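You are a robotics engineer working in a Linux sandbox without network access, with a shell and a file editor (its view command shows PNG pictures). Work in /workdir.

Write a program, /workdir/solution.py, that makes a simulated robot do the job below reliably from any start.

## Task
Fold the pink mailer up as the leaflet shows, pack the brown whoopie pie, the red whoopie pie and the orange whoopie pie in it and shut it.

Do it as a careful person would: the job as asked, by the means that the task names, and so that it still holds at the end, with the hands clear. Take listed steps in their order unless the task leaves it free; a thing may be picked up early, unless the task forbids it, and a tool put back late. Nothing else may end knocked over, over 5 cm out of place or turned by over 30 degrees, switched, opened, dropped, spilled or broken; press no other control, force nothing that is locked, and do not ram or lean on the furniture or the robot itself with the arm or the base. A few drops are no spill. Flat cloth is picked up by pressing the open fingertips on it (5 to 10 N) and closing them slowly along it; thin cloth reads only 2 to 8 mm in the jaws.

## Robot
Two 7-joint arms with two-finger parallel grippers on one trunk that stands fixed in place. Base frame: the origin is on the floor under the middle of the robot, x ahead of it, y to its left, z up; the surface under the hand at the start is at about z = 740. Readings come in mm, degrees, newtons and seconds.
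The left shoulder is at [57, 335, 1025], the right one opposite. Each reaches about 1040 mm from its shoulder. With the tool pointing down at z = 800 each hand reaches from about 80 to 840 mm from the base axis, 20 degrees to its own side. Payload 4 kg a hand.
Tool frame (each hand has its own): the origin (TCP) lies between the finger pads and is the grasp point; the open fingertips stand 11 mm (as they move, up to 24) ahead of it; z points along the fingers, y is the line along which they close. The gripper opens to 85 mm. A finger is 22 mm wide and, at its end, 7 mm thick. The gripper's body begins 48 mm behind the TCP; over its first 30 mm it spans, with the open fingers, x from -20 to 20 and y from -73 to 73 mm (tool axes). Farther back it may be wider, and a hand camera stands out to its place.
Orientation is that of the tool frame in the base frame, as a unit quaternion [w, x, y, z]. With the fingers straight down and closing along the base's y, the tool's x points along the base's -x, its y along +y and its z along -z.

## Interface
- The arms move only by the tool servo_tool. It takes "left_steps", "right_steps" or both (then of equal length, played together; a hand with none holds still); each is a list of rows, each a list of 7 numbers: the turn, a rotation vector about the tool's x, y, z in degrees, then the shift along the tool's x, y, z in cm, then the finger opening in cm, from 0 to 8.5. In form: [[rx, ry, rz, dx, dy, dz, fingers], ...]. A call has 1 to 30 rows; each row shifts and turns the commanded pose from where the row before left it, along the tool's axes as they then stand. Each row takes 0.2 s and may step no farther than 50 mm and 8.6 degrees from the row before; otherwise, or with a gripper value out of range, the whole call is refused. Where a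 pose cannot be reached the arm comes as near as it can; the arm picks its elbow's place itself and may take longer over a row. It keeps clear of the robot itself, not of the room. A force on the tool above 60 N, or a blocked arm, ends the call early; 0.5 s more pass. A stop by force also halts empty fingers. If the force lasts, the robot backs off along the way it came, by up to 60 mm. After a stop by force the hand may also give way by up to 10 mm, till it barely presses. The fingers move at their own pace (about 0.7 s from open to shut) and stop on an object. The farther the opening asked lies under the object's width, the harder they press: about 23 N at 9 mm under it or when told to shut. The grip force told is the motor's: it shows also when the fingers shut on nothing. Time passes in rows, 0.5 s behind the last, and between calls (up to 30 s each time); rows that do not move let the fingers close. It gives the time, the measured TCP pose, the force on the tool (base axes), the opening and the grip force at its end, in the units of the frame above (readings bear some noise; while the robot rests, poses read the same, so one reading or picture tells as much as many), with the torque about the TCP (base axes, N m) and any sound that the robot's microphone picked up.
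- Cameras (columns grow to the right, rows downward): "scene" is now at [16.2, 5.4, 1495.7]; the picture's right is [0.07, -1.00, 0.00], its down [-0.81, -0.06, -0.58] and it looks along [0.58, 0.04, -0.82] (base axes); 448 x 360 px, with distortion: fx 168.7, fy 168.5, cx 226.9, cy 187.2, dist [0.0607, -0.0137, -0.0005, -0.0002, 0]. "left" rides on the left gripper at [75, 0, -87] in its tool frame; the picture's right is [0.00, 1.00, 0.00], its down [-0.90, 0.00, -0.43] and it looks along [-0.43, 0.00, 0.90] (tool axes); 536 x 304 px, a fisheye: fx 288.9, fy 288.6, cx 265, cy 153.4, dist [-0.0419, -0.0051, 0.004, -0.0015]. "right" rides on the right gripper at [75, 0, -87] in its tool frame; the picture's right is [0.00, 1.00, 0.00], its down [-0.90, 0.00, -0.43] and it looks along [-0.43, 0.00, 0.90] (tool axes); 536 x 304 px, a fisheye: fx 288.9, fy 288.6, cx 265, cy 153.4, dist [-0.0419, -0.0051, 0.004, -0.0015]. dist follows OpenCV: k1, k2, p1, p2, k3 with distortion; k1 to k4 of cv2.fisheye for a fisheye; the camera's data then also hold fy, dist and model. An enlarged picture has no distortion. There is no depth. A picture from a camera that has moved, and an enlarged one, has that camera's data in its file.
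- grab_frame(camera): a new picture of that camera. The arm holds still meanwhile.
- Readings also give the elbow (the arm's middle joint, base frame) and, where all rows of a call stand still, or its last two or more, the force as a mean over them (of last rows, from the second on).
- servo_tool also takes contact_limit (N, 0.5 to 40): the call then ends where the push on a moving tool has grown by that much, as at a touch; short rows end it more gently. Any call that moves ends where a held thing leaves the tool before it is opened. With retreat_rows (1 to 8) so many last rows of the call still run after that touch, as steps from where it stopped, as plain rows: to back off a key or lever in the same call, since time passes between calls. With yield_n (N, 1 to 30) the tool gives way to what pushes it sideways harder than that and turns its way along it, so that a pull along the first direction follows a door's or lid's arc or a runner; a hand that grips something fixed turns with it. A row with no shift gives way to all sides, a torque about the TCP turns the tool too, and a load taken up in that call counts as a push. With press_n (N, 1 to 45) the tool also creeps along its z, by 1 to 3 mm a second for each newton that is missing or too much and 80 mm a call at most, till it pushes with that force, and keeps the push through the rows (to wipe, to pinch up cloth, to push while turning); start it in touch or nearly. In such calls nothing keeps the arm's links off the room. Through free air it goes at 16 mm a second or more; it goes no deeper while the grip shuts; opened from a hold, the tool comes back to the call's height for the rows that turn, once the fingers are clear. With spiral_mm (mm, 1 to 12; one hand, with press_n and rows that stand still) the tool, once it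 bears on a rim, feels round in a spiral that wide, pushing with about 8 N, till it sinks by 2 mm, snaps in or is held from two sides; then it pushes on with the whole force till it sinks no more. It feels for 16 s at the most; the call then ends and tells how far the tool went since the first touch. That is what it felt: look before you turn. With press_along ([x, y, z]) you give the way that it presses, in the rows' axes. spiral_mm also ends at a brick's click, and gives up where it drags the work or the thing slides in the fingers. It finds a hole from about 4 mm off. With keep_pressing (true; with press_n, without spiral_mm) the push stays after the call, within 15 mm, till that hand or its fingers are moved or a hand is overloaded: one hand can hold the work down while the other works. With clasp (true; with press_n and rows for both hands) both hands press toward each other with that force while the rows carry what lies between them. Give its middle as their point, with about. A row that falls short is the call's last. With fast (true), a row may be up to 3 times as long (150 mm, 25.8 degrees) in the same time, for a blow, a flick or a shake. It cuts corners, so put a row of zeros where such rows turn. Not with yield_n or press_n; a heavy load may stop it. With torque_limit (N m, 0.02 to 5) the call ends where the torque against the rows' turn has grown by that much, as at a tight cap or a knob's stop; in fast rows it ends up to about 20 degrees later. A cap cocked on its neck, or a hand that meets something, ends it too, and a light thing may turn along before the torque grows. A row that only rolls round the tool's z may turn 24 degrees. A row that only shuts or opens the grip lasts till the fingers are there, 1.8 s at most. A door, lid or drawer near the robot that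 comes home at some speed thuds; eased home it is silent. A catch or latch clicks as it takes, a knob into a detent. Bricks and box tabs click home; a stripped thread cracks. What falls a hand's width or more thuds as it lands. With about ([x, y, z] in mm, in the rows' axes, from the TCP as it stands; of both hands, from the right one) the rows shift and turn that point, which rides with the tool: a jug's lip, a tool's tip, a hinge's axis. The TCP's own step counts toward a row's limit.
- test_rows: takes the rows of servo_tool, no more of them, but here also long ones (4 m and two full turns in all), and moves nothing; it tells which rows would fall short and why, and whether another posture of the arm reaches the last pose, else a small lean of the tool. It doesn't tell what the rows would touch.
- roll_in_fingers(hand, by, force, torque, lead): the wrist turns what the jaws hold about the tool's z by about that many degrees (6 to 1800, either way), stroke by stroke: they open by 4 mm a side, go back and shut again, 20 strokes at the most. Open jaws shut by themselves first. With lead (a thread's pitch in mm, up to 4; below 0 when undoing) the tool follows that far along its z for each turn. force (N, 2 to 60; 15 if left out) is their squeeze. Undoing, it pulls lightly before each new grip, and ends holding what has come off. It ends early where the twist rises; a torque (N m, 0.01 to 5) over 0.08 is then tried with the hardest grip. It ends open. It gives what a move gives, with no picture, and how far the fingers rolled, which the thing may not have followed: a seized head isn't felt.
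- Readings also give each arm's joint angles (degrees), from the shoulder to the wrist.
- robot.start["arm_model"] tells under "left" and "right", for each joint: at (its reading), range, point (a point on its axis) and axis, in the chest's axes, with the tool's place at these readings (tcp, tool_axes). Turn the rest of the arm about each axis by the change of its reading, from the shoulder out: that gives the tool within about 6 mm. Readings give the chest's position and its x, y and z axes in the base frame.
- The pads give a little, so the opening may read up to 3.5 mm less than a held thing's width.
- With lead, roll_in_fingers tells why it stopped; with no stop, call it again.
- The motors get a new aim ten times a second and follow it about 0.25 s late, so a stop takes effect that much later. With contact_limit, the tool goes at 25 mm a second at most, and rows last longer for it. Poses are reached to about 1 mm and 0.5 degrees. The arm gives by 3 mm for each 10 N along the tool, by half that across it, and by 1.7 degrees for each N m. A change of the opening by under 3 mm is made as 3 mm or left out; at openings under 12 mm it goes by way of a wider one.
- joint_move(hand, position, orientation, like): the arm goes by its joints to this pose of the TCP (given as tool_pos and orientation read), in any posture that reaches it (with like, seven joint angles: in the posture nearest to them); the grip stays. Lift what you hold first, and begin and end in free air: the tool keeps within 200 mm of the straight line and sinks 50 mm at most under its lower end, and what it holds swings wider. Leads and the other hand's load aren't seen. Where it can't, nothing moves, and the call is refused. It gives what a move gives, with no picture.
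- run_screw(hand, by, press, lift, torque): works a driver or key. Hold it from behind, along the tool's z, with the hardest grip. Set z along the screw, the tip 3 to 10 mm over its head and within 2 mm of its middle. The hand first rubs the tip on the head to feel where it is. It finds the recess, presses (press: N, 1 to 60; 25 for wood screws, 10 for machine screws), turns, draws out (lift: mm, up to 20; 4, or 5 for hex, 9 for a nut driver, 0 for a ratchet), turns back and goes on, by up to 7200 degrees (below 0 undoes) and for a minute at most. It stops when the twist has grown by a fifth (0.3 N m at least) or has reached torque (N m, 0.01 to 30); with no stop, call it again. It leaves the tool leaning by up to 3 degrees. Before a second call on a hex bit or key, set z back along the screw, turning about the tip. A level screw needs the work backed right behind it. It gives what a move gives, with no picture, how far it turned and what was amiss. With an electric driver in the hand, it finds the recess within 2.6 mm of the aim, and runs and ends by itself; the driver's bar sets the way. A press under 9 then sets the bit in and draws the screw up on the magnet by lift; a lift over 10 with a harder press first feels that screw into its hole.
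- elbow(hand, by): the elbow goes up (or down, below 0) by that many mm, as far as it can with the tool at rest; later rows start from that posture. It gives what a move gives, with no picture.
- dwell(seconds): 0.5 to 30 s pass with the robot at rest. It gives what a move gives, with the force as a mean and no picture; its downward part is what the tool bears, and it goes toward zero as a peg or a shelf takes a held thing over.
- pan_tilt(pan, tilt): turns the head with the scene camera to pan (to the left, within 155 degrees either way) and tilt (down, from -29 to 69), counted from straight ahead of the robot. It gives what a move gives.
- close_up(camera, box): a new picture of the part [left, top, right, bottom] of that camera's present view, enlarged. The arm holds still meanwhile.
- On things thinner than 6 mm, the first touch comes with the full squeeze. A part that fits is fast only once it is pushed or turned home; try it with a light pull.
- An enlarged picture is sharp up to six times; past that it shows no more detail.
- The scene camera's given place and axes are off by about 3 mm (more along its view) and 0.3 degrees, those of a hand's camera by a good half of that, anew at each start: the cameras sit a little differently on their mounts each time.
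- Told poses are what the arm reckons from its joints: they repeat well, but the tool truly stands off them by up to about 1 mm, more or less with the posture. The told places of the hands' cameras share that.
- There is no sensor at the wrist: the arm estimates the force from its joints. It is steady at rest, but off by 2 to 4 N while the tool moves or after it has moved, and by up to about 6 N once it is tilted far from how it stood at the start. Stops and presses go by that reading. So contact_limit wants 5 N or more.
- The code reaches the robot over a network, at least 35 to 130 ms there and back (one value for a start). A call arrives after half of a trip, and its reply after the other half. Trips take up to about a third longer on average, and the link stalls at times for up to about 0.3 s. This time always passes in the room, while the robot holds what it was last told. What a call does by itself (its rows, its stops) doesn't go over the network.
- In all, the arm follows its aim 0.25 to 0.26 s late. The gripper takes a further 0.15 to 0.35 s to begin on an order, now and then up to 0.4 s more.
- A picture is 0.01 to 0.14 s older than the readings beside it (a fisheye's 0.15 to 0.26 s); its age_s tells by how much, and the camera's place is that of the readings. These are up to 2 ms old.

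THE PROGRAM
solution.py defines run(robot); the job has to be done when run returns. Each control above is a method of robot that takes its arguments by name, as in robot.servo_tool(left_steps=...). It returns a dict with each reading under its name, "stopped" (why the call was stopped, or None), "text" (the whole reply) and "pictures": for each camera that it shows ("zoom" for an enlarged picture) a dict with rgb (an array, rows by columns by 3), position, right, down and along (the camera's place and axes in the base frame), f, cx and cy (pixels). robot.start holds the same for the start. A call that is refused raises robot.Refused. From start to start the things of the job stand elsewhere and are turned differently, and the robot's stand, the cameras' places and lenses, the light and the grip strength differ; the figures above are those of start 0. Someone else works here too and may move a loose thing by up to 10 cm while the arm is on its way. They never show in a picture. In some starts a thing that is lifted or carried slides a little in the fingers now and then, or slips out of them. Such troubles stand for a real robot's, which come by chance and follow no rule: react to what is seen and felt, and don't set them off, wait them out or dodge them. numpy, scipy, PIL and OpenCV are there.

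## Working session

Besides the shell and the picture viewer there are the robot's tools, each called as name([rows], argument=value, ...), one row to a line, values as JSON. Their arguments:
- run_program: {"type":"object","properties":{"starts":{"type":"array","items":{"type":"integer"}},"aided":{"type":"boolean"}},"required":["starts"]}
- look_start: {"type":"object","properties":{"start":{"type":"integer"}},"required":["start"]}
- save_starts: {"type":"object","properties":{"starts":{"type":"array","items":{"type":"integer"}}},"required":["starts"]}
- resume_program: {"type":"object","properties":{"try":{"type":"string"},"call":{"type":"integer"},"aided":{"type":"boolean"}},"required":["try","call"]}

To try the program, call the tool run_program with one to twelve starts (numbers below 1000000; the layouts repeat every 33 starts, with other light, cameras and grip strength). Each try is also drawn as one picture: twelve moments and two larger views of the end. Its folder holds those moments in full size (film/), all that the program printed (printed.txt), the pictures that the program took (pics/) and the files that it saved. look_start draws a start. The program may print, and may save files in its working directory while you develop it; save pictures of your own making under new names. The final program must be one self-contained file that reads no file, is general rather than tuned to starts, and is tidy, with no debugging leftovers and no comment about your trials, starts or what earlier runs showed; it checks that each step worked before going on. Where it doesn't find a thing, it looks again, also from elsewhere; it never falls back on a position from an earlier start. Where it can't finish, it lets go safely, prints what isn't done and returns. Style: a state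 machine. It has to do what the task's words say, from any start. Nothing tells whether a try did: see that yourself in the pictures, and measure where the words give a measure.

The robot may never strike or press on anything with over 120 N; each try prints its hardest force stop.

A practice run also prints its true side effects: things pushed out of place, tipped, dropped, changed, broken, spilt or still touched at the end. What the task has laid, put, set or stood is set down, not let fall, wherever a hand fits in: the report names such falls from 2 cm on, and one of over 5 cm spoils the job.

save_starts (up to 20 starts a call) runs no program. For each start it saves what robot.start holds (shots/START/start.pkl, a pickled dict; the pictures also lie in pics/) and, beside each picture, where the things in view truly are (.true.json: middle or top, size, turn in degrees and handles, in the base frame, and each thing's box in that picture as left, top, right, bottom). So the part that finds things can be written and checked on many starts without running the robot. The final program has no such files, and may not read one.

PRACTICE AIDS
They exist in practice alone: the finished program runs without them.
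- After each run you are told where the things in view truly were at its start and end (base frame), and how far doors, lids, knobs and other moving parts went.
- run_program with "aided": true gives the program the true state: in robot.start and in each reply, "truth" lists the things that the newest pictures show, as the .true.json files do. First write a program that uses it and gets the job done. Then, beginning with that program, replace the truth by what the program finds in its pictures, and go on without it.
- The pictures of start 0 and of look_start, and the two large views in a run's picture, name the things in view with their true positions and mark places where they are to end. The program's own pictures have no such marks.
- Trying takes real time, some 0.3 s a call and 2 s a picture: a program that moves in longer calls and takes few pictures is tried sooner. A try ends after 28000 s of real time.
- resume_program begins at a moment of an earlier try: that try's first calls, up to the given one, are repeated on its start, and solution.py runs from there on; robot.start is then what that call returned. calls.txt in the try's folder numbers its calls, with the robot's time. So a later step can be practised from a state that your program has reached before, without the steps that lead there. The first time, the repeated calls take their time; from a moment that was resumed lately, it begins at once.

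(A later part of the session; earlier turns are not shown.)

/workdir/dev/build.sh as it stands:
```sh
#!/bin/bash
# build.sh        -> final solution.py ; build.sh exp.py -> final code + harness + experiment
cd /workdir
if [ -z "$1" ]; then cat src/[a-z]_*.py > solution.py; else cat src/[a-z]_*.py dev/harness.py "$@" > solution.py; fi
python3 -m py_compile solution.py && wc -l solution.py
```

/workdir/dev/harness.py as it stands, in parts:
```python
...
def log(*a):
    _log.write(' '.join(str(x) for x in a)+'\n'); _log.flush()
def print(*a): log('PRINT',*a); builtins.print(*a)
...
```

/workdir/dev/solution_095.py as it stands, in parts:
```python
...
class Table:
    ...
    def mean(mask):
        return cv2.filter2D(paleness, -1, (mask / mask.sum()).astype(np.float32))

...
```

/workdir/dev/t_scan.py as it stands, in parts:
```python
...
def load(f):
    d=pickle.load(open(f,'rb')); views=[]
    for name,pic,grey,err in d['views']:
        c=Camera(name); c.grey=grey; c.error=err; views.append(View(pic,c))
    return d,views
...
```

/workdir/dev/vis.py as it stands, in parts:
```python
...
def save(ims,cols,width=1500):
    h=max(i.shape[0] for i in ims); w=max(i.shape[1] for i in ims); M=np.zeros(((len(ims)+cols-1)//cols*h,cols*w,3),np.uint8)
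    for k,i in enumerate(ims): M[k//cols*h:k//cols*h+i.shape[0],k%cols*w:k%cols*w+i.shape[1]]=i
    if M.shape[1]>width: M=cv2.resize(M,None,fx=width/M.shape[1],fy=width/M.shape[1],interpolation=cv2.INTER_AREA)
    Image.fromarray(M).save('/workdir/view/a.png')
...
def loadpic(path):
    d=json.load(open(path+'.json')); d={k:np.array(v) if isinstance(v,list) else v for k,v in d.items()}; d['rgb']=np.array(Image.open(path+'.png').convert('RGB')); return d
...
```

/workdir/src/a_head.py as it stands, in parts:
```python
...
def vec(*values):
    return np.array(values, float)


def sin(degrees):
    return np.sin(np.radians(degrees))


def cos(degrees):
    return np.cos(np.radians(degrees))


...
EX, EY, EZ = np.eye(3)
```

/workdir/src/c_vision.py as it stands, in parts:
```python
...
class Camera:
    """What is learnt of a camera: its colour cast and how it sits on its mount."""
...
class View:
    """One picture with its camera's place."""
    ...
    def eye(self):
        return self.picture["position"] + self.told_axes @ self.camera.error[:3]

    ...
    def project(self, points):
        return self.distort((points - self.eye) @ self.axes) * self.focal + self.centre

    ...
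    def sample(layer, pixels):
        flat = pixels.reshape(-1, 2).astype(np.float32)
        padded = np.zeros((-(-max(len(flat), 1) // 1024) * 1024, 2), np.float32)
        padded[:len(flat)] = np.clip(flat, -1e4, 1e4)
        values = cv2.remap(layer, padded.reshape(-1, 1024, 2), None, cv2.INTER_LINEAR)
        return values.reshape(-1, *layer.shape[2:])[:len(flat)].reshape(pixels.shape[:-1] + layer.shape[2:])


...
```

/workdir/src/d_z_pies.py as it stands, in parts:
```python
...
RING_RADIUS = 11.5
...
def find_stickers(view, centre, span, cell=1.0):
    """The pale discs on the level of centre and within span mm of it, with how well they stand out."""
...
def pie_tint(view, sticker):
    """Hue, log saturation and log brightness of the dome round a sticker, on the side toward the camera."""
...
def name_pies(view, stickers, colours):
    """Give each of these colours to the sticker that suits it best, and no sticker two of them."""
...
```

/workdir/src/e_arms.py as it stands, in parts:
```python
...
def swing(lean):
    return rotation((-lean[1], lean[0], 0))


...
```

View /workdir/view/a.png

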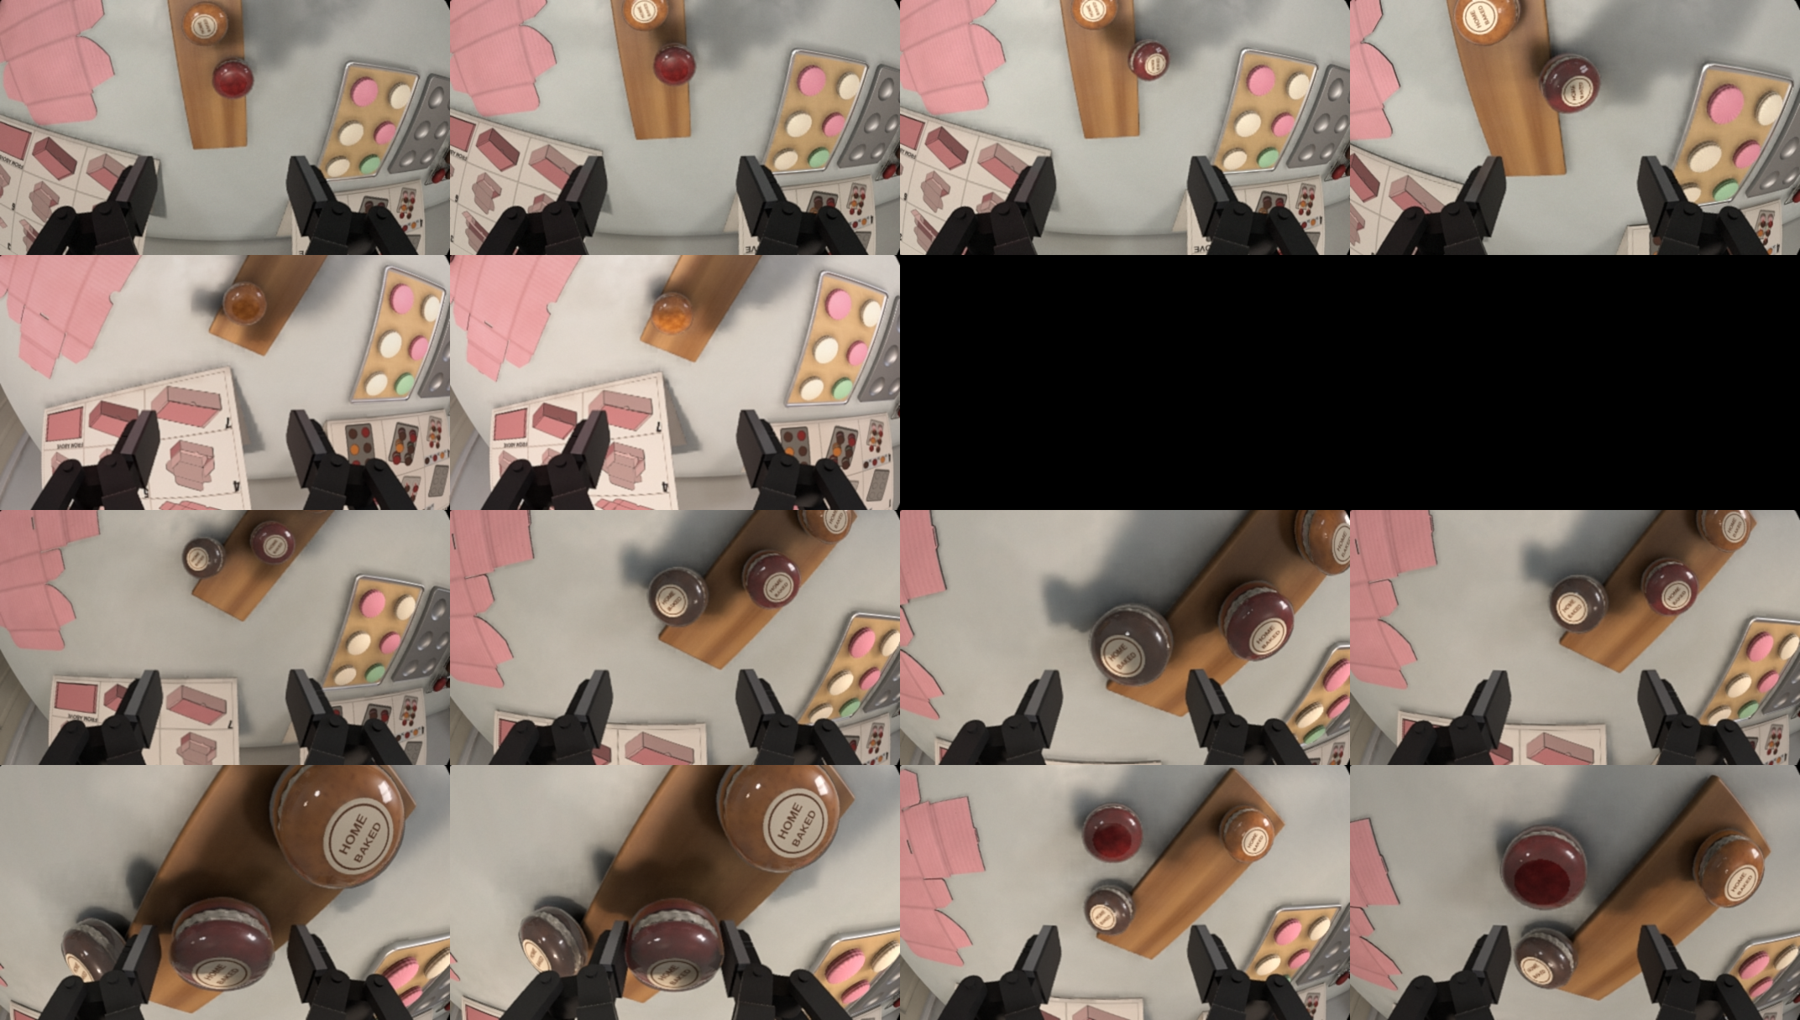

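```bash
cd /workdir; cat dev/t_pies.py | head -40; cat src/c_vision.py | sed -n 1,90p; ls runs/102_start30/pics | tail -30; ls runs/102_start30/*.pkl; grep -n "" runs/102_start30/calls.txt | sed -n 165,200p | cut -c1-140
```

```text
from vis import *
def test(tag,v,T,centre,span,cell):
    F=name_pies(v,find_stickers(v,centre,span,cell),PIES)
    P={k.split()[0]:np.array(t['centre']) for k,t in T.items() if k.endswith('whoopie pie')}
    bad=[(k,'missing' if k not in F else F[k][:2]) for k in P if k not in F or np.linalg.norm(F[k][:2]-P[k][:2])>18]
    if bad: print(tag,bad)
for d in sorted(glob.glob('runs/05[6789]_*')+glob.glob('runs/0[6-9][0-9]_*')):
    s=int(d.split('start')[1]); fs=sorted(glob.glob(d+'/pics/00[0-9]_zoom.png'))
    if fs and os.path.exists(d+'/state_000_find_the_mailer.pkl'): test('z%d'%s,View(loadpic(fs[0][:-4]),Camera('scene')),shot(s%33)[1],vec(660,50,785.5),380,1.5)
for s in range(33):
    st,T=shot(s); test('h%d'%s,View(st['pictures']['left'],Camera('left')),T,vec(660,150,785.5),280,1.5)


# ---------------------------------------------------------------------------------------------------
# Pictures, and fitting the mailer to them
# ---------------------------------------------------------------------------------------------------

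PINK = 0.22  # (red + blue) / 2 over green, less one, of the card once the table is made grey


def table_colour(rgb):
    """The commonest bright, nearly grey colour of a picture."""
    pixels = cv2.blur(rgb.astype(np.float32), (5, 5))[::2, ::2].reshape(-1, 3) + 1
    tint = np.log(pixels[:, (0, 2)] / pixels[:, 1:2])
    usable = (pixels[:, 1] > 0.6 * np.percentile(pixels[:, 1], 95)) & (np.abs(tint).max(1) < 0.25)
    if usable.sum() < 100:
        return vec(180, 180, 180)
    pixels, tint = pixels[usable], tint[usable]
    counts, reds, blues = np.histogram2d(*tint.T, bins=50, range=[(-0.25, 0.25)] * 2)
    i, j = np.unravel_index(cv2.GaussianBlur(counts, (0, 0), 1.2).argmax(), counts.shape)
    return np.median(pixels[np.abs(tint - (reds[i], blues[j])).max(1) < 0.04], axis=0)


class Camera:
    """What is learnt of a camera: its colour cast and how it sits on its mount."""

    def __init__(self, name):
        self.name = name
        self.grey = None
        self.error = np.zeros(6)  # shift (mm) and turn (degrees) in the camera's own axes
        self.doubt = vec(3, 3, 5, 0.3, 0.3, 0.3) * (1 if name == "scene" else 0.6)


class View:
    """One picture with its camera's place."""

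    def __init__(self, picture, camera):
        if camera.grey is None:
            camera.grey = table_colour(picture["rgb"])
        self.camera, self.picture = camera, picture
        self.rgb = (picture["rgb"] / camera.grey).astype(np.float32)
        self.size = vec(*self.rgb.shape[1::-1])
        self.focal = vec(picture["f"], picture.get("fy", picture["f"]))
        self.centre = vec(picture["cx"], picture["cy"]) - 0.5
        self.told_axes = np.column_stack([picture[key] for key in ("right", "down", "along")])
        smooth = cv2.GaussianBlur(self.rgb, (0, 0), 0.7)
        self.magenta = (smooth[..., 0] + smooth[..., 2]) / 2 - smooth[..., 1]
        self.green = smooth[..., 1] + 0.04
        self.pinkness = self.magenta / self.green / PINK

    @property
    def eye(self):
        return self.picture["position"] + self.told_axes @ self.camera.error[:3]

    @property
    def axes(self):
        return self.told_axes @ rotation(self.camera.error[3:])

    def distort(self, q):
        """Picture coordinates, over the focal length, of directions in the camera's axes."""
        model, k = self.picture.get("model"), self.picture.get("dist")
        if model == "fisheye":
            radius = np.linalg.norm(q[..., :2], axis=-1, keepdims=True) + 1e-9
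            angle = np.minimum(np.arctan2(radius, q[..., 2:]), 1.5)
            return q[..., :2] / radius * angle * np.polyval([*k[::-1], 1], angle ** 2)
        flat = q[..., :2] / np.maximum(q[..., 2:], 1e-3)
        if model != "radial":
            return flat
        a, b = flat[..., 0], flat[..., 1]
        square = np.minimum(a * a + b * b, 4)
        gain = np.polyval([k[4], k[1], k[0], 1], square)
        return np.stack([a * gain + 2 * k[2] * a * b + k[3] * (square + 2 * a * a),
                         b * gain + k[2] * (square + 2 * b * b) + 2 * k[3] * a * b], -1)

    def project(self, points):
        return self.distort((points - self.eye) @ self.axes) * self.focal + self.centre

    def shows(self, pixels, margin=3):
        return ((pixels > margin) & (pixels < self.size - 1 - margin)).all(-1)

    @staticmethod
    def sample(layer, pixels):
        flat = pixels.reshape(-1, 2).astype(np.float32)
        padded = np.zeros((-(-max(len(flat), 1) // 1024) * 1024, 2), np.float32)
        padded[:len(flat)] = np.clip(flat, -1e4, 1e4)
        values = cv2.remap(layer, padded.reshape(-1, 1024, 2), None, cv2.INTER_LINEAR)
        return values.reshape(-1, *layer.shape[2:])[:len(flat)].reshape(pixels.shape[:-1] + layer.shape[2:])


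class Edges:
    """The points of the mailer at which a view should show pink on one side only."""
156_left.json
156_left.png
164_left.json
164_left.png
166_left.json
166_left.png
168_left.json
168_left.png
183_zoom.json
183_zoom.png
184_zoom.json
184_zoom.png
187_left.json
187_left.png
189_left.json
189_left.png
201_left.json
201_left.png
203_left.json
203_left.png
206_left.json
206_left.png
209_zoom.json
209_zoom.png
211_left.json
211_left.png
214_zoom.json
214_zoom.png
217_left.json
217_left.png
runs/102_start30/calls.pkl
runs/102_start30/down_045.pkl
runs/102_start30/down_047.pkl
runs/102_start30/down_058.pkl
runs/102_start30/down_101.pkl
runs/102_start30/down_103.pkl
runs/102_start30/down_114.pkl
runs/102_start30/down_156.pkl
runs/102_start30/down_158.pkl
runs/102_start30/down_169.pkl
runs/102_start30/down_171.pkl
runs/102_start30/look_012.pkl
runs/102_start30/state_000_find_the_mailer.pkl
runs/102_start30/state_013_test.pkl
165:165 287.0 s servo_tool
166:166 289.6 s servo_tool
167:167 292.8 s servo_tool
168:168 299.1 s servo_tool
169:169 299.2 s grab_frame
170:170 300.6 s servo_tool
171:171 300.7 s grab_frame
172:172 302.2 s servo_tool
173:173 302.3 s grab_frame
174:174 303.3 s servo_tool
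175:175 307.2 s servo_tool
176:176 307.3 s close_up
177:177 311.4 s servo_tool
178:178 311.5 s grab_frame
179:179 313.1 s servo_tool
180:180 316.3 s servo_tool
181:181 316.4 s close_up
182:182 320.3 s servo_tool
183:183 320.4 s grab_frame
184:184 323.4 s servo_tool
185:185 327.2 s servo_tool
186:186 328.0 s servo_tool
187:187 331.3 s servo_tool
188:188 332.1 s servo_tool
189:189 333.6 s servo_tool
190:190 336.2 s joint_move
191:191 338.0 s joint_move
```

```bash
cd /workdir; cat dev/vis.py; cd dev; cat > t_false.py <<'E'
from vis import *
import pickle
from PIL import Image, ImageDraw
ims=[]
for n in (169,171):
    pic,grey,err,place,colours,truth=pickle.load(open('/workdir/runs/102_start30/down_%d.pkl'%n,'rb'))
    c=Camera('left'); c.grey=grey; c.error=err; v=View(pic,c)
    centre=vec(*place[:2],780.5)
    f=find_stickers(v,centre,200,1.5)
    print(n,[(s.round(0),round(float(k),2),pie_tint(v,s).round(2)) for s,k in f],name_pies(v,f,colours),truth)
    im=Image.fromarray(pic['rgb']); d=ImageDraw.Draw(im)
    for s,k in f:
        p=v.project(s); d.ellipse([p[0]-9,p[1]-9,p[0]+9,p[1]+9],outline='blue')
    ims.append(im)
o=Image.new('RGB',(1072,304)); [o.paste(i,(536*k,0)) for k,i in enumerate(ims)]; o.save('/workdir/view/a.png')
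E
cd /workdir; PYTHONPATH=dev python3 dev/t_false.py
```

```text
import sys,pickle,json,time; sys.path.insert(0,'/workdir/dev')
import glob,os
src=''.join(open(f).read() for f in sorted(glob.glob('/workdir/src/[a-z]_*.py')))
exec(compile(src,'all.py','exec'))
from PIL import Image
np.set_printoptions(precision=2,suppress=True,linewidth=200)
def overlay(view,m,k=2,reach=2):
    im=cv2.resize(view.picture['rgb'],None,fx=k,fy=k,interpolation=cv2.INTER_CUBIC)
    e=Edges(view,m).measure(reach)
    for p,f in zip(e.pixel,e.found): cv2.circle(im,tuple(((p+.5)*k*8-4).round().astype(int)),11,(0,255,0) if f else (0,0,255),-1,cv2.LINE_AA,3)
    return im
def save(ims,cols,width=1500):
    h=max(i.shape[0] for i in ims); w=max(i.shape[1] for i in ims); M=np.zeros(((len(ims)+cols-1)//cols*h,cols*w,3),np.uint8)
    for k,i in enumerate(ims): M[k//cols*h:k//cols*h+i.shape[0],k%cols*w:k%cols*w+i.shape[1]]=i
    if M.shape[1]>width: M=cv2.resize(M,None,fx=width/M.shape[1],fy=width/M.shape[1],interpolation=cv2.INTER_AREA)
    Image.fromarray(M).save('/workdir/view/a.png')
def shot(s):
    from geo import things
    return pickle.load(open(f'/workdir/shots/{s}/start.pkl','rb')),things(s)
def loadpic(path):
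    d=json.load(open(path+'.json')); d={k:np.array(v) if isinstance(v,list) else v for k,v in d.items()}; d['rgb']=np.array(Image.open(path+'.png').convert('RGB')); return d
def views_by_call(run):
    d=glob.glob(f'/workdir/runs/{run}*')[0]; ns=[int(l.split()[0]) for l in open(d+'/calls.txt') if l[0].isdigit() and l.split()[3] in('grab_frame','close_up')]
    pics=sorted((f for f in glob.glob(d+'/pics/*.png') if not f.split('/')[-1].startswith('000')),key=lambda f:int(f.split('/')[-1].split('_')[0])); assert len(ns)==len(pics),(len(ns),len(pics))
    D=pickle.load(open(sorted(glob.glob(d+'/state_*'))[-1],'rb')); cam={k:Camera(k) for k in D['cams']}
    for k in cam: cam[k].grey,cam[k].error=D['cams'][k]
    F=dict(zip(ns,pics))
    return lambda n:View(loadpic(F[n][:-4]),cam[F[n].split('_')[-1][:-4].replace('zoom','scene')]),FTraceback (most recent call last):
  File "/workdir/dev/t_false.py", line 1, in <module>
    from vis import *
  File "/workdir/dev/vis.py", line 4, in <module>
    exec(compile(src,'all.py','exec'))
    ~~~~^^^^^^^^^^^^^^^^^^^^^^^^^^^^^^
  File "all.py", line 12, in <module>
    def save(ims,cols,width=1500):
    ^^^^^^^^^^
ModuleNotFoundError: No module named 'cv2'
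```

View /workdir/view/a.png

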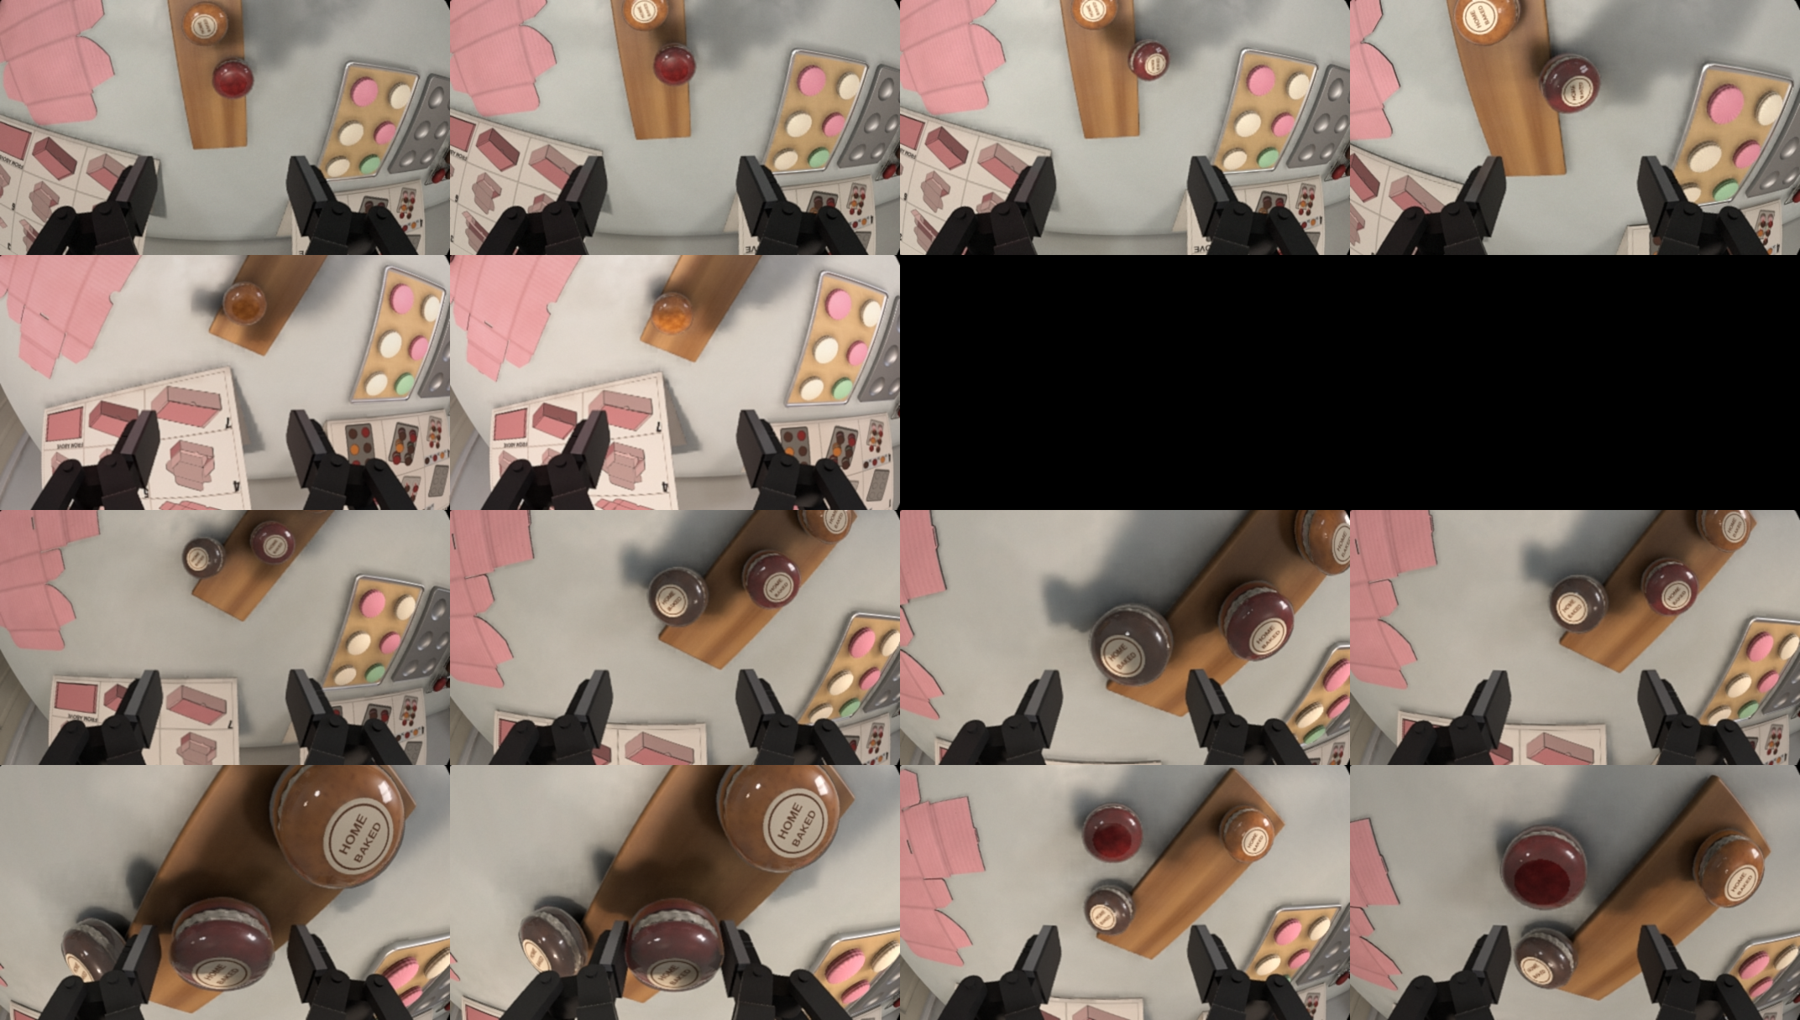

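```bash
cd /workdir; echo $PYTHONPATH; python3 dev/t_false.py
```

```text
169 [] {} [673.0, 52.0, 763.0]
171 [(array([664.,  47., 780.]), 1.02, array([-43.86,  -0.67,  -0.53]))] {'orange': array([663.92,  46.5 , 780.5 ])} [673.0, 52.0, 763.0]
```

View /workdir/view/a.png

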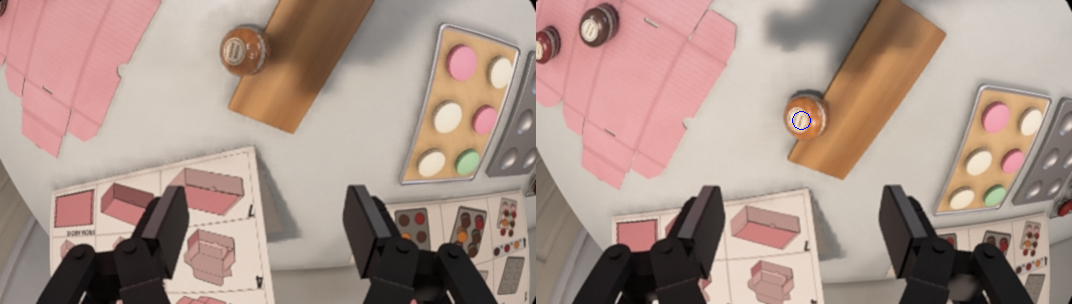

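```bash
cd /workdir; cat > dev/t_tilt.py <<'E'
from vis import *
def ring(view, guess, span, lean):
    spokes = np.exp(2j * np.pi * np.arange(40) / 40)
    radii = np.arange(8.25, 15.3, 0.25)
    brightness = np.log(view.green)
    across, along, up = swing(lean).T
    for reach, pitch in ((span, 1.0), (1, 0.2)):
        steps = np.arange(-reach, reach + pitch / 2, pitch)
        shifts = (steps + 1j * steps[:, None]).ravel()
        circles = shifts[:, None, None] + radii[:, None] * spokes
        points = guess + circles.real[..., None] * across + circles.imag[..., None] * along
        profile = view.sample(brightness, view.project(points))
        darkness = (np.minimum(profile[:, :-10], profile[:, 10:]) - profile[:, 5:-5]).mean(-1)
        i, j = np.unravel_index(darkness[:, 1:-1].argmax(), darkness[:, 1:-1].shape)
        guess = guess + shifts[i].real*across+shifts[i].imag*along
    before, peak, after = darkness[i, j:j + 3]
    radius = radii[j + 6] + 0.25 * np.clip(0.5 * (before - after) / min(before - 2 * peak + after, -1e-6), -1, 1)
    return peak, view.eye + (guess - view.eye) * RING_RADIUS / radius + 19.5*(EZ-up)
def cam(run):
    D=pickle.load(open(sorted(glob.glob(f'/workdir/runs/{run}/state_*'))[-1],'rb')); c=Camera('left'); c.grey,c.error=D['cams']['left']; return c
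for run,lo,hi,truth in (('102_start18',115,140,(746,249,762)),('102_start30',203,220,(673,52,763)),('102_start9',65,92,(656,108,762)),('102_start57',65,92,(638,293,762)),('102_start9',105,112,(634,192,766)),('102_start57',20,32,(658,238,766))):
    for f in sorted(glob.glob(f'/workdir/runs/{run}/pics/*_left.png')):
        n=int(f.split('/')[-1][:3])
        if not lo<=n<=hi: continue
        v=View(loadpic(f[:-4]),cam(run)); t=vec(*truth)+19.5*EZ
        if v.eye[2]>1010: continue
        F=find_stickers(v,t,25)
        if not F: print(run,n,'no sticker',v.eye); continue
        if v.eye[2]>950: print(run,n,'eye',v.eye[2].round(),'found',F[0][0]-t); continue
        t0=time.time()
        R=[(ring(v,F[0][0],10,l),l) for l in [vec(0,0)]+[m*vec(cos(a),sin(a)) for m in (22,) for a in range(0,360,30)]]
        b=max(R,key=lambda r:r[0][0])
        print(run,n,'eye',v.eye[2].round(),'level %.2f'%R[0][0][0],R[0][0][1]-t,'best %.2f'%b[0][0],b[1].round(),b[0][1]-t,'%.1fs'%(time.time()-t0), np.round([r[0][0] for r in R],2))
E
python3 dev/t_tilt.py
```

```text
102_start18 120 eye 955.0 found [-5.  2.  0.]
102_start18 123 no sticker [644.3 251.1 885.8]
102_start18 128 eye 954.0 found [-5.  3.  0.]
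102_start18 130 no sticker [642.9 251.6 886. ]
102_start18 136 eye 956.0 found [-6.  4.  0.]
102_start18 138 no sticker [642.2 252.2 886.2]
102_start30 206 no sticker [568.6  45.3 956. ]
102_start30 211 no sticker [565.3  47.6 957.2]
102_start30 217 no sticker [565.   45.6 954.7]
102_start9 69 eye 956.0 found [-3. -5.  0.]
102_start9 71 eye 886.0 level 0.07 [  6.11  -4.7  -15.5 ] best 0.28 [-11. -19.] [0.01 2.27 0.73] 0.8s [ 0.07  0.01 -0.    0.03  0.03  0.02  0.03  0.1   0.13  0.28  0.1   0.08  0.01]
102_start9 77 eye 957.0 found [-4. -4.  0.]
102_start9 80 eye 885.0 level 0.05 [ 10.71  -5.87 -20.44] best 0.26 [-11. -19.] [-0.34  1.81  0.95] 0.8s [ 0.05  0.01  0.01  0.02 -0.   -0.    0.03  0.07  0.1   0.26  0.1   0.07  0.02]
102_start9 86 eye 954.0 found [-4. -4.  0.]
102_start9 88 eye 887.0 level 0.05 [  5.89  -5.3  -15.69] best 0.26 [-11. -19.] [-0.64  1.8   0.68] 0.8s [0.05 0.02 0.02 0.02 0.03 0.   0.03 0.08 0.11 0.26 0.1  0.07 0.01]
102_start57 73 eye 955.0 found [-6.  5.  0.]
102_start57 75 eye 886.0 level -0.00 [-9.7  -8.68 -7.6 ] best 0.23 [-11.  19.] [ 1.16 -1.68 -3.59] 0.8s [-0.   -0.01 -0.01  0.08  0.1   0.23  0.07  0.01  0.01 -0.   -0.02 -0.01  0.  ]
102_start57 81 eye 955.0 found [-5.  3.  0.]
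102_start57 83 eye 886.0 level 0.01 [  5.93 -10.36 -13.31] best 0.21 [-11.  19.] [ 1.46 -1.44 -3.83] 0.8s [ 0.01  0.    0.01  0.07  0.1   0.21  0.04  0.02  0.01  0.01 -0.   -0.    0.01]
102_start57 89 eye 956.0 found [-5.  3.  0.]
102_start57 92 eye 886.0 level -0.00 [ -5.24  -9.78 -11.97] best 0.22 [-11.  19.] [ 1.15 -1.44 -4.7 ] 0.8s [-0.   -0.    0.    0.07  0.1   0.22  0.05  0.02  0.01  0.01 -0.01 -0.   -0.  ]
102_start9 106 eye 886.0 level 0.26 [-1.17  1.2   0.62] best 0.26 [0. 0.] [-1.17  1.2   0.62] 0.8s [0.26 0.04 0.06 0.04 0.05 0.03 0.05 0.06 0.02 0.01 0.05 0.05 0.05]
102_start9 108 eye 848.0 level 0.27 [-0.64  0.8   0.03] best 0.27 [0. 0.] [-0.64  0.8   0.03] 0.8s [0.27 0.02 0.02 0.02 0.03 0.05 0.05 0.05 0.04 0.02 0.03 0.03 0.02]
102_start9 112 no sticker [538.1 192.7 859.1]
102_start57 23 eye 955.0 found [-3. -2.  0.]
102_start57 25 eye 887.0 level 0.25 [-2.35 -2.41 -1.11] best 0.25 [0. 0.] [-2.35 -2.41 -1.11] 0.8s [0.25 0.04 0.03 0.05 0.01 0.02 0.   0.02 0.   0.   0.   0.03 0.03]
102_start57 27 no sticker [559.9 236.5 846.3]
```

```bash
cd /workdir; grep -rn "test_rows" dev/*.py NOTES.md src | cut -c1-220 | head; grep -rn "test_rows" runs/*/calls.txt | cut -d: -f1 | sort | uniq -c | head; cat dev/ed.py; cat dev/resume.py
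```

```text
dev/lib1.py:132:        return s.r.test_rows(**{h+'_steps':rows})['text']
dev/x12.py:16:            try: r=a.robot.r.test_rows(left_steps=rows); t=r['text']
     11 runs/015_start9/calls.txt
     73 runs/028_start17/calls.txt
    140 runs/100_start147/calls.txt
def sub(f,a,b):
    f='/workdir/'+f; s=open(f).read(); assert s.count(a)==1,(f,a[:80],s.count(a)); open(f,'w').write(s.replace(a,b))
def between(f,a,b,new):
    f='/workdir/'+f; s=open(f).read(); i=s.index(a); j=s.index(b,i) if b else len(s); open(f,'w').write(s[:i]+new+s[j:])
# resume.py TRYDIRPREFIX STATE [LAST] [extra.py] -> builds solution.py for resume; prints try and call
import sys,glob,base64,zlib,subprocess
d=glob.glob('/workdir/runs/'+sys.argv[1]+'*')[0]; f=sorted(glob.glob(d+'/state_*'+sys.argv[2]+'*.pkl'))[0]
open('/tmp/blob.py','w').write('BLOB=%r\nLAST=%r\n'%(base64.b64encode(zlib.compress(open(f,'rb').read())).decode(),sys.argv[3] if len(sys.argv)>3 else None))
subprocess.run(['/workdir/dev/build.sh','/tmp/blob.py',*sys.argv[4:]]); print(d.split('/')[-1],f.split('/')[-1])
```

```bash
cd /workdir; cat dev/x12.py; head -c 2500 runs/100_start147/log.txt; grep -rh "test\b\|every row\|all rows\|fall short" runs/015_start9/printed.txt runs/028_start17/printed.txt runs/015_start9/log.txt runs/028_start17/log.txt 2>/dev/null | cut -c1-260 | sort | uniq | head -8
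```

```text
def pack_pie(self,colour):
    a=self.arms
    for h in HANDS: a.aim[h]=parking_pose(h); a.adopt(h)
    a.travel({LEFT:[self.at_pie(vec(560,100,775.5),220,70)]})
    first=True
    for x in (430,480,530,620,760):
      for y in (-70,20,110,220):
        out=[]
        for bearing in (110,135,160,180,200,225,250):
            way=vec(cos(bearing),sin(bearing))
            def at(lean,roll,height):
                tipdir=vec(*way*sin(lean),cos(lean))
                return vec(*vec(x,y,TABLE_HEIGHT+height)-9*tipdir,*lean*way,usable_heading(LEFT,bearing+roll),self.PIE_GRIP)
            ps=[at(45,0,120),at(45,0,17),at(45,0,45),at(66,180,45),at(66,180,29),at(66,180,120),self.at_pie(vec(x,y,775.5),150,70)]
            rows=a.rows(LEFT,a.subdivide({LEFT:ps},400,45)[LEFT])
            try: r=a.robot.r.test_rows(left_steps=rows); t=r['text']
            except Exception as e: t='REFUSED '+str(e)
            w=wrist(ps[4]); 
            out.append('%d[%.0f,%.0f]:%s'%(bearing,np.hypot(*w[:2]),a.stretch(LEFT,ps[4]),t.replace('\n',' ')[:260]))
        log(x,y,'\n   '.join(out))
    raise Finished()
for c in PIES: STATES['pack the %s pie'%c]=State(pack_pie,(c,))
333 t604 == pack the red pie
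430 -70 110[389,324]:every row is in reach
   135[261,285]:every row is in reach
   160[157,342]:every row is in reach
   180[153,431]:every row is in reach
   200[230,529]:every row is in reach
   225[356,647]:every row is in reach
   250[478,744]:left hand would fall short: row 10, 11, 12 (row 10: joint 6 at its end (1 is at the shoulder); short by 2.0 mm and 11.0 degrees; another posture of the arm reaches the last pose)
430 20 110[443,300]:every row is in reach
   135[318,232]:left hand would fall short: row 12, 13, 14, 15, 16, 17, 18, 19 (row 12: joint 4 at its end (1 is at the shoulder); short by 2.0 mm and 4.0 degrees; another posture of the arm reaches the last pose)
   160[195,266]:every row is in reach
   180[137,348]:every row is in reach
   200[174,444]:every row is in reach
   225[291,562]:every row is in reach
   250[417,662]:every row is in reach
430 110 110[508,302]:every row is in reach
   135[388,206]:left hand would fall short: row 8, 9, 10, 11, 12, 13, 14, 15, 16, 17, 18, 19 (row 8: joint 4 at its end (1 is at the shoulder); short by 5.0 mm and 7.0 degrees; another posture of the arm reaches the last pose)
   160[261,200]:left hand would fall short: row 2, 3, 4, 5, 6, 7, 8, 9, 10, 11, 12, 13 (row 2: joint 4 at its end (1 is at the shoulder); short by 8.0 mm and 2.0 degrees; another posture of the arm reaches the last pose)
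   180[175,269]:every row is in reach
   200[154,361]:left hand would fall short: row 9, 10, 11 (row 9: joint 6, 7 at its end (1 is at the shoulder); short by 1.0 mm and 6.0 degrees; another posture of the arm reaches the last pose)
   225[243,479]:every row is in reach
   250[369,583]:every row is in reach
430 220 110[596,339]:every row is in reach
   135[482,225]:left hand would fall short: row 8, 9, 10, 11, 12, 13, 14, 15, 16, 17, 18, 19 (row 8: joint 4 at its end (1 is at the shoulder); short by 9.0 mm and 12.0 degrees; another posture of the arm reaches the last pose)
   160[356,157]:left hand would fall short: row 2, 3, 4, 5, 6, 7, 8, 9, 10, 11, 12, 13, 14 (row 2: joint 4 at its end (1 is at the shoulder); short by 37.0 mm and 7.0 degrees; another posture of the arm reaches the last pose)
   180[259,186]:left hand would fall short: row 1, 2, 3, 4, 5, 6, 7, 8, 9, 10, 11, 12, 13 (row 1: joint 4 at its end (1 is at the shoulder); short by 27.0 mm and 4.0 degrees; another posture of the arm reaches the last pose)
   200[195,267]:left hand would fall short: row 9, 10, 11, 12 (row 9: jointevery row is in reach
tilt20 10 every row is in reach
tilt20 20 every row is in reach
tilt20 30 every row is in reach
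tilt20 40 every row is in reach
tilt35 10 every row is in reach
tilt35 20 every row is in reach
tilt35 5 every row is in reach
```

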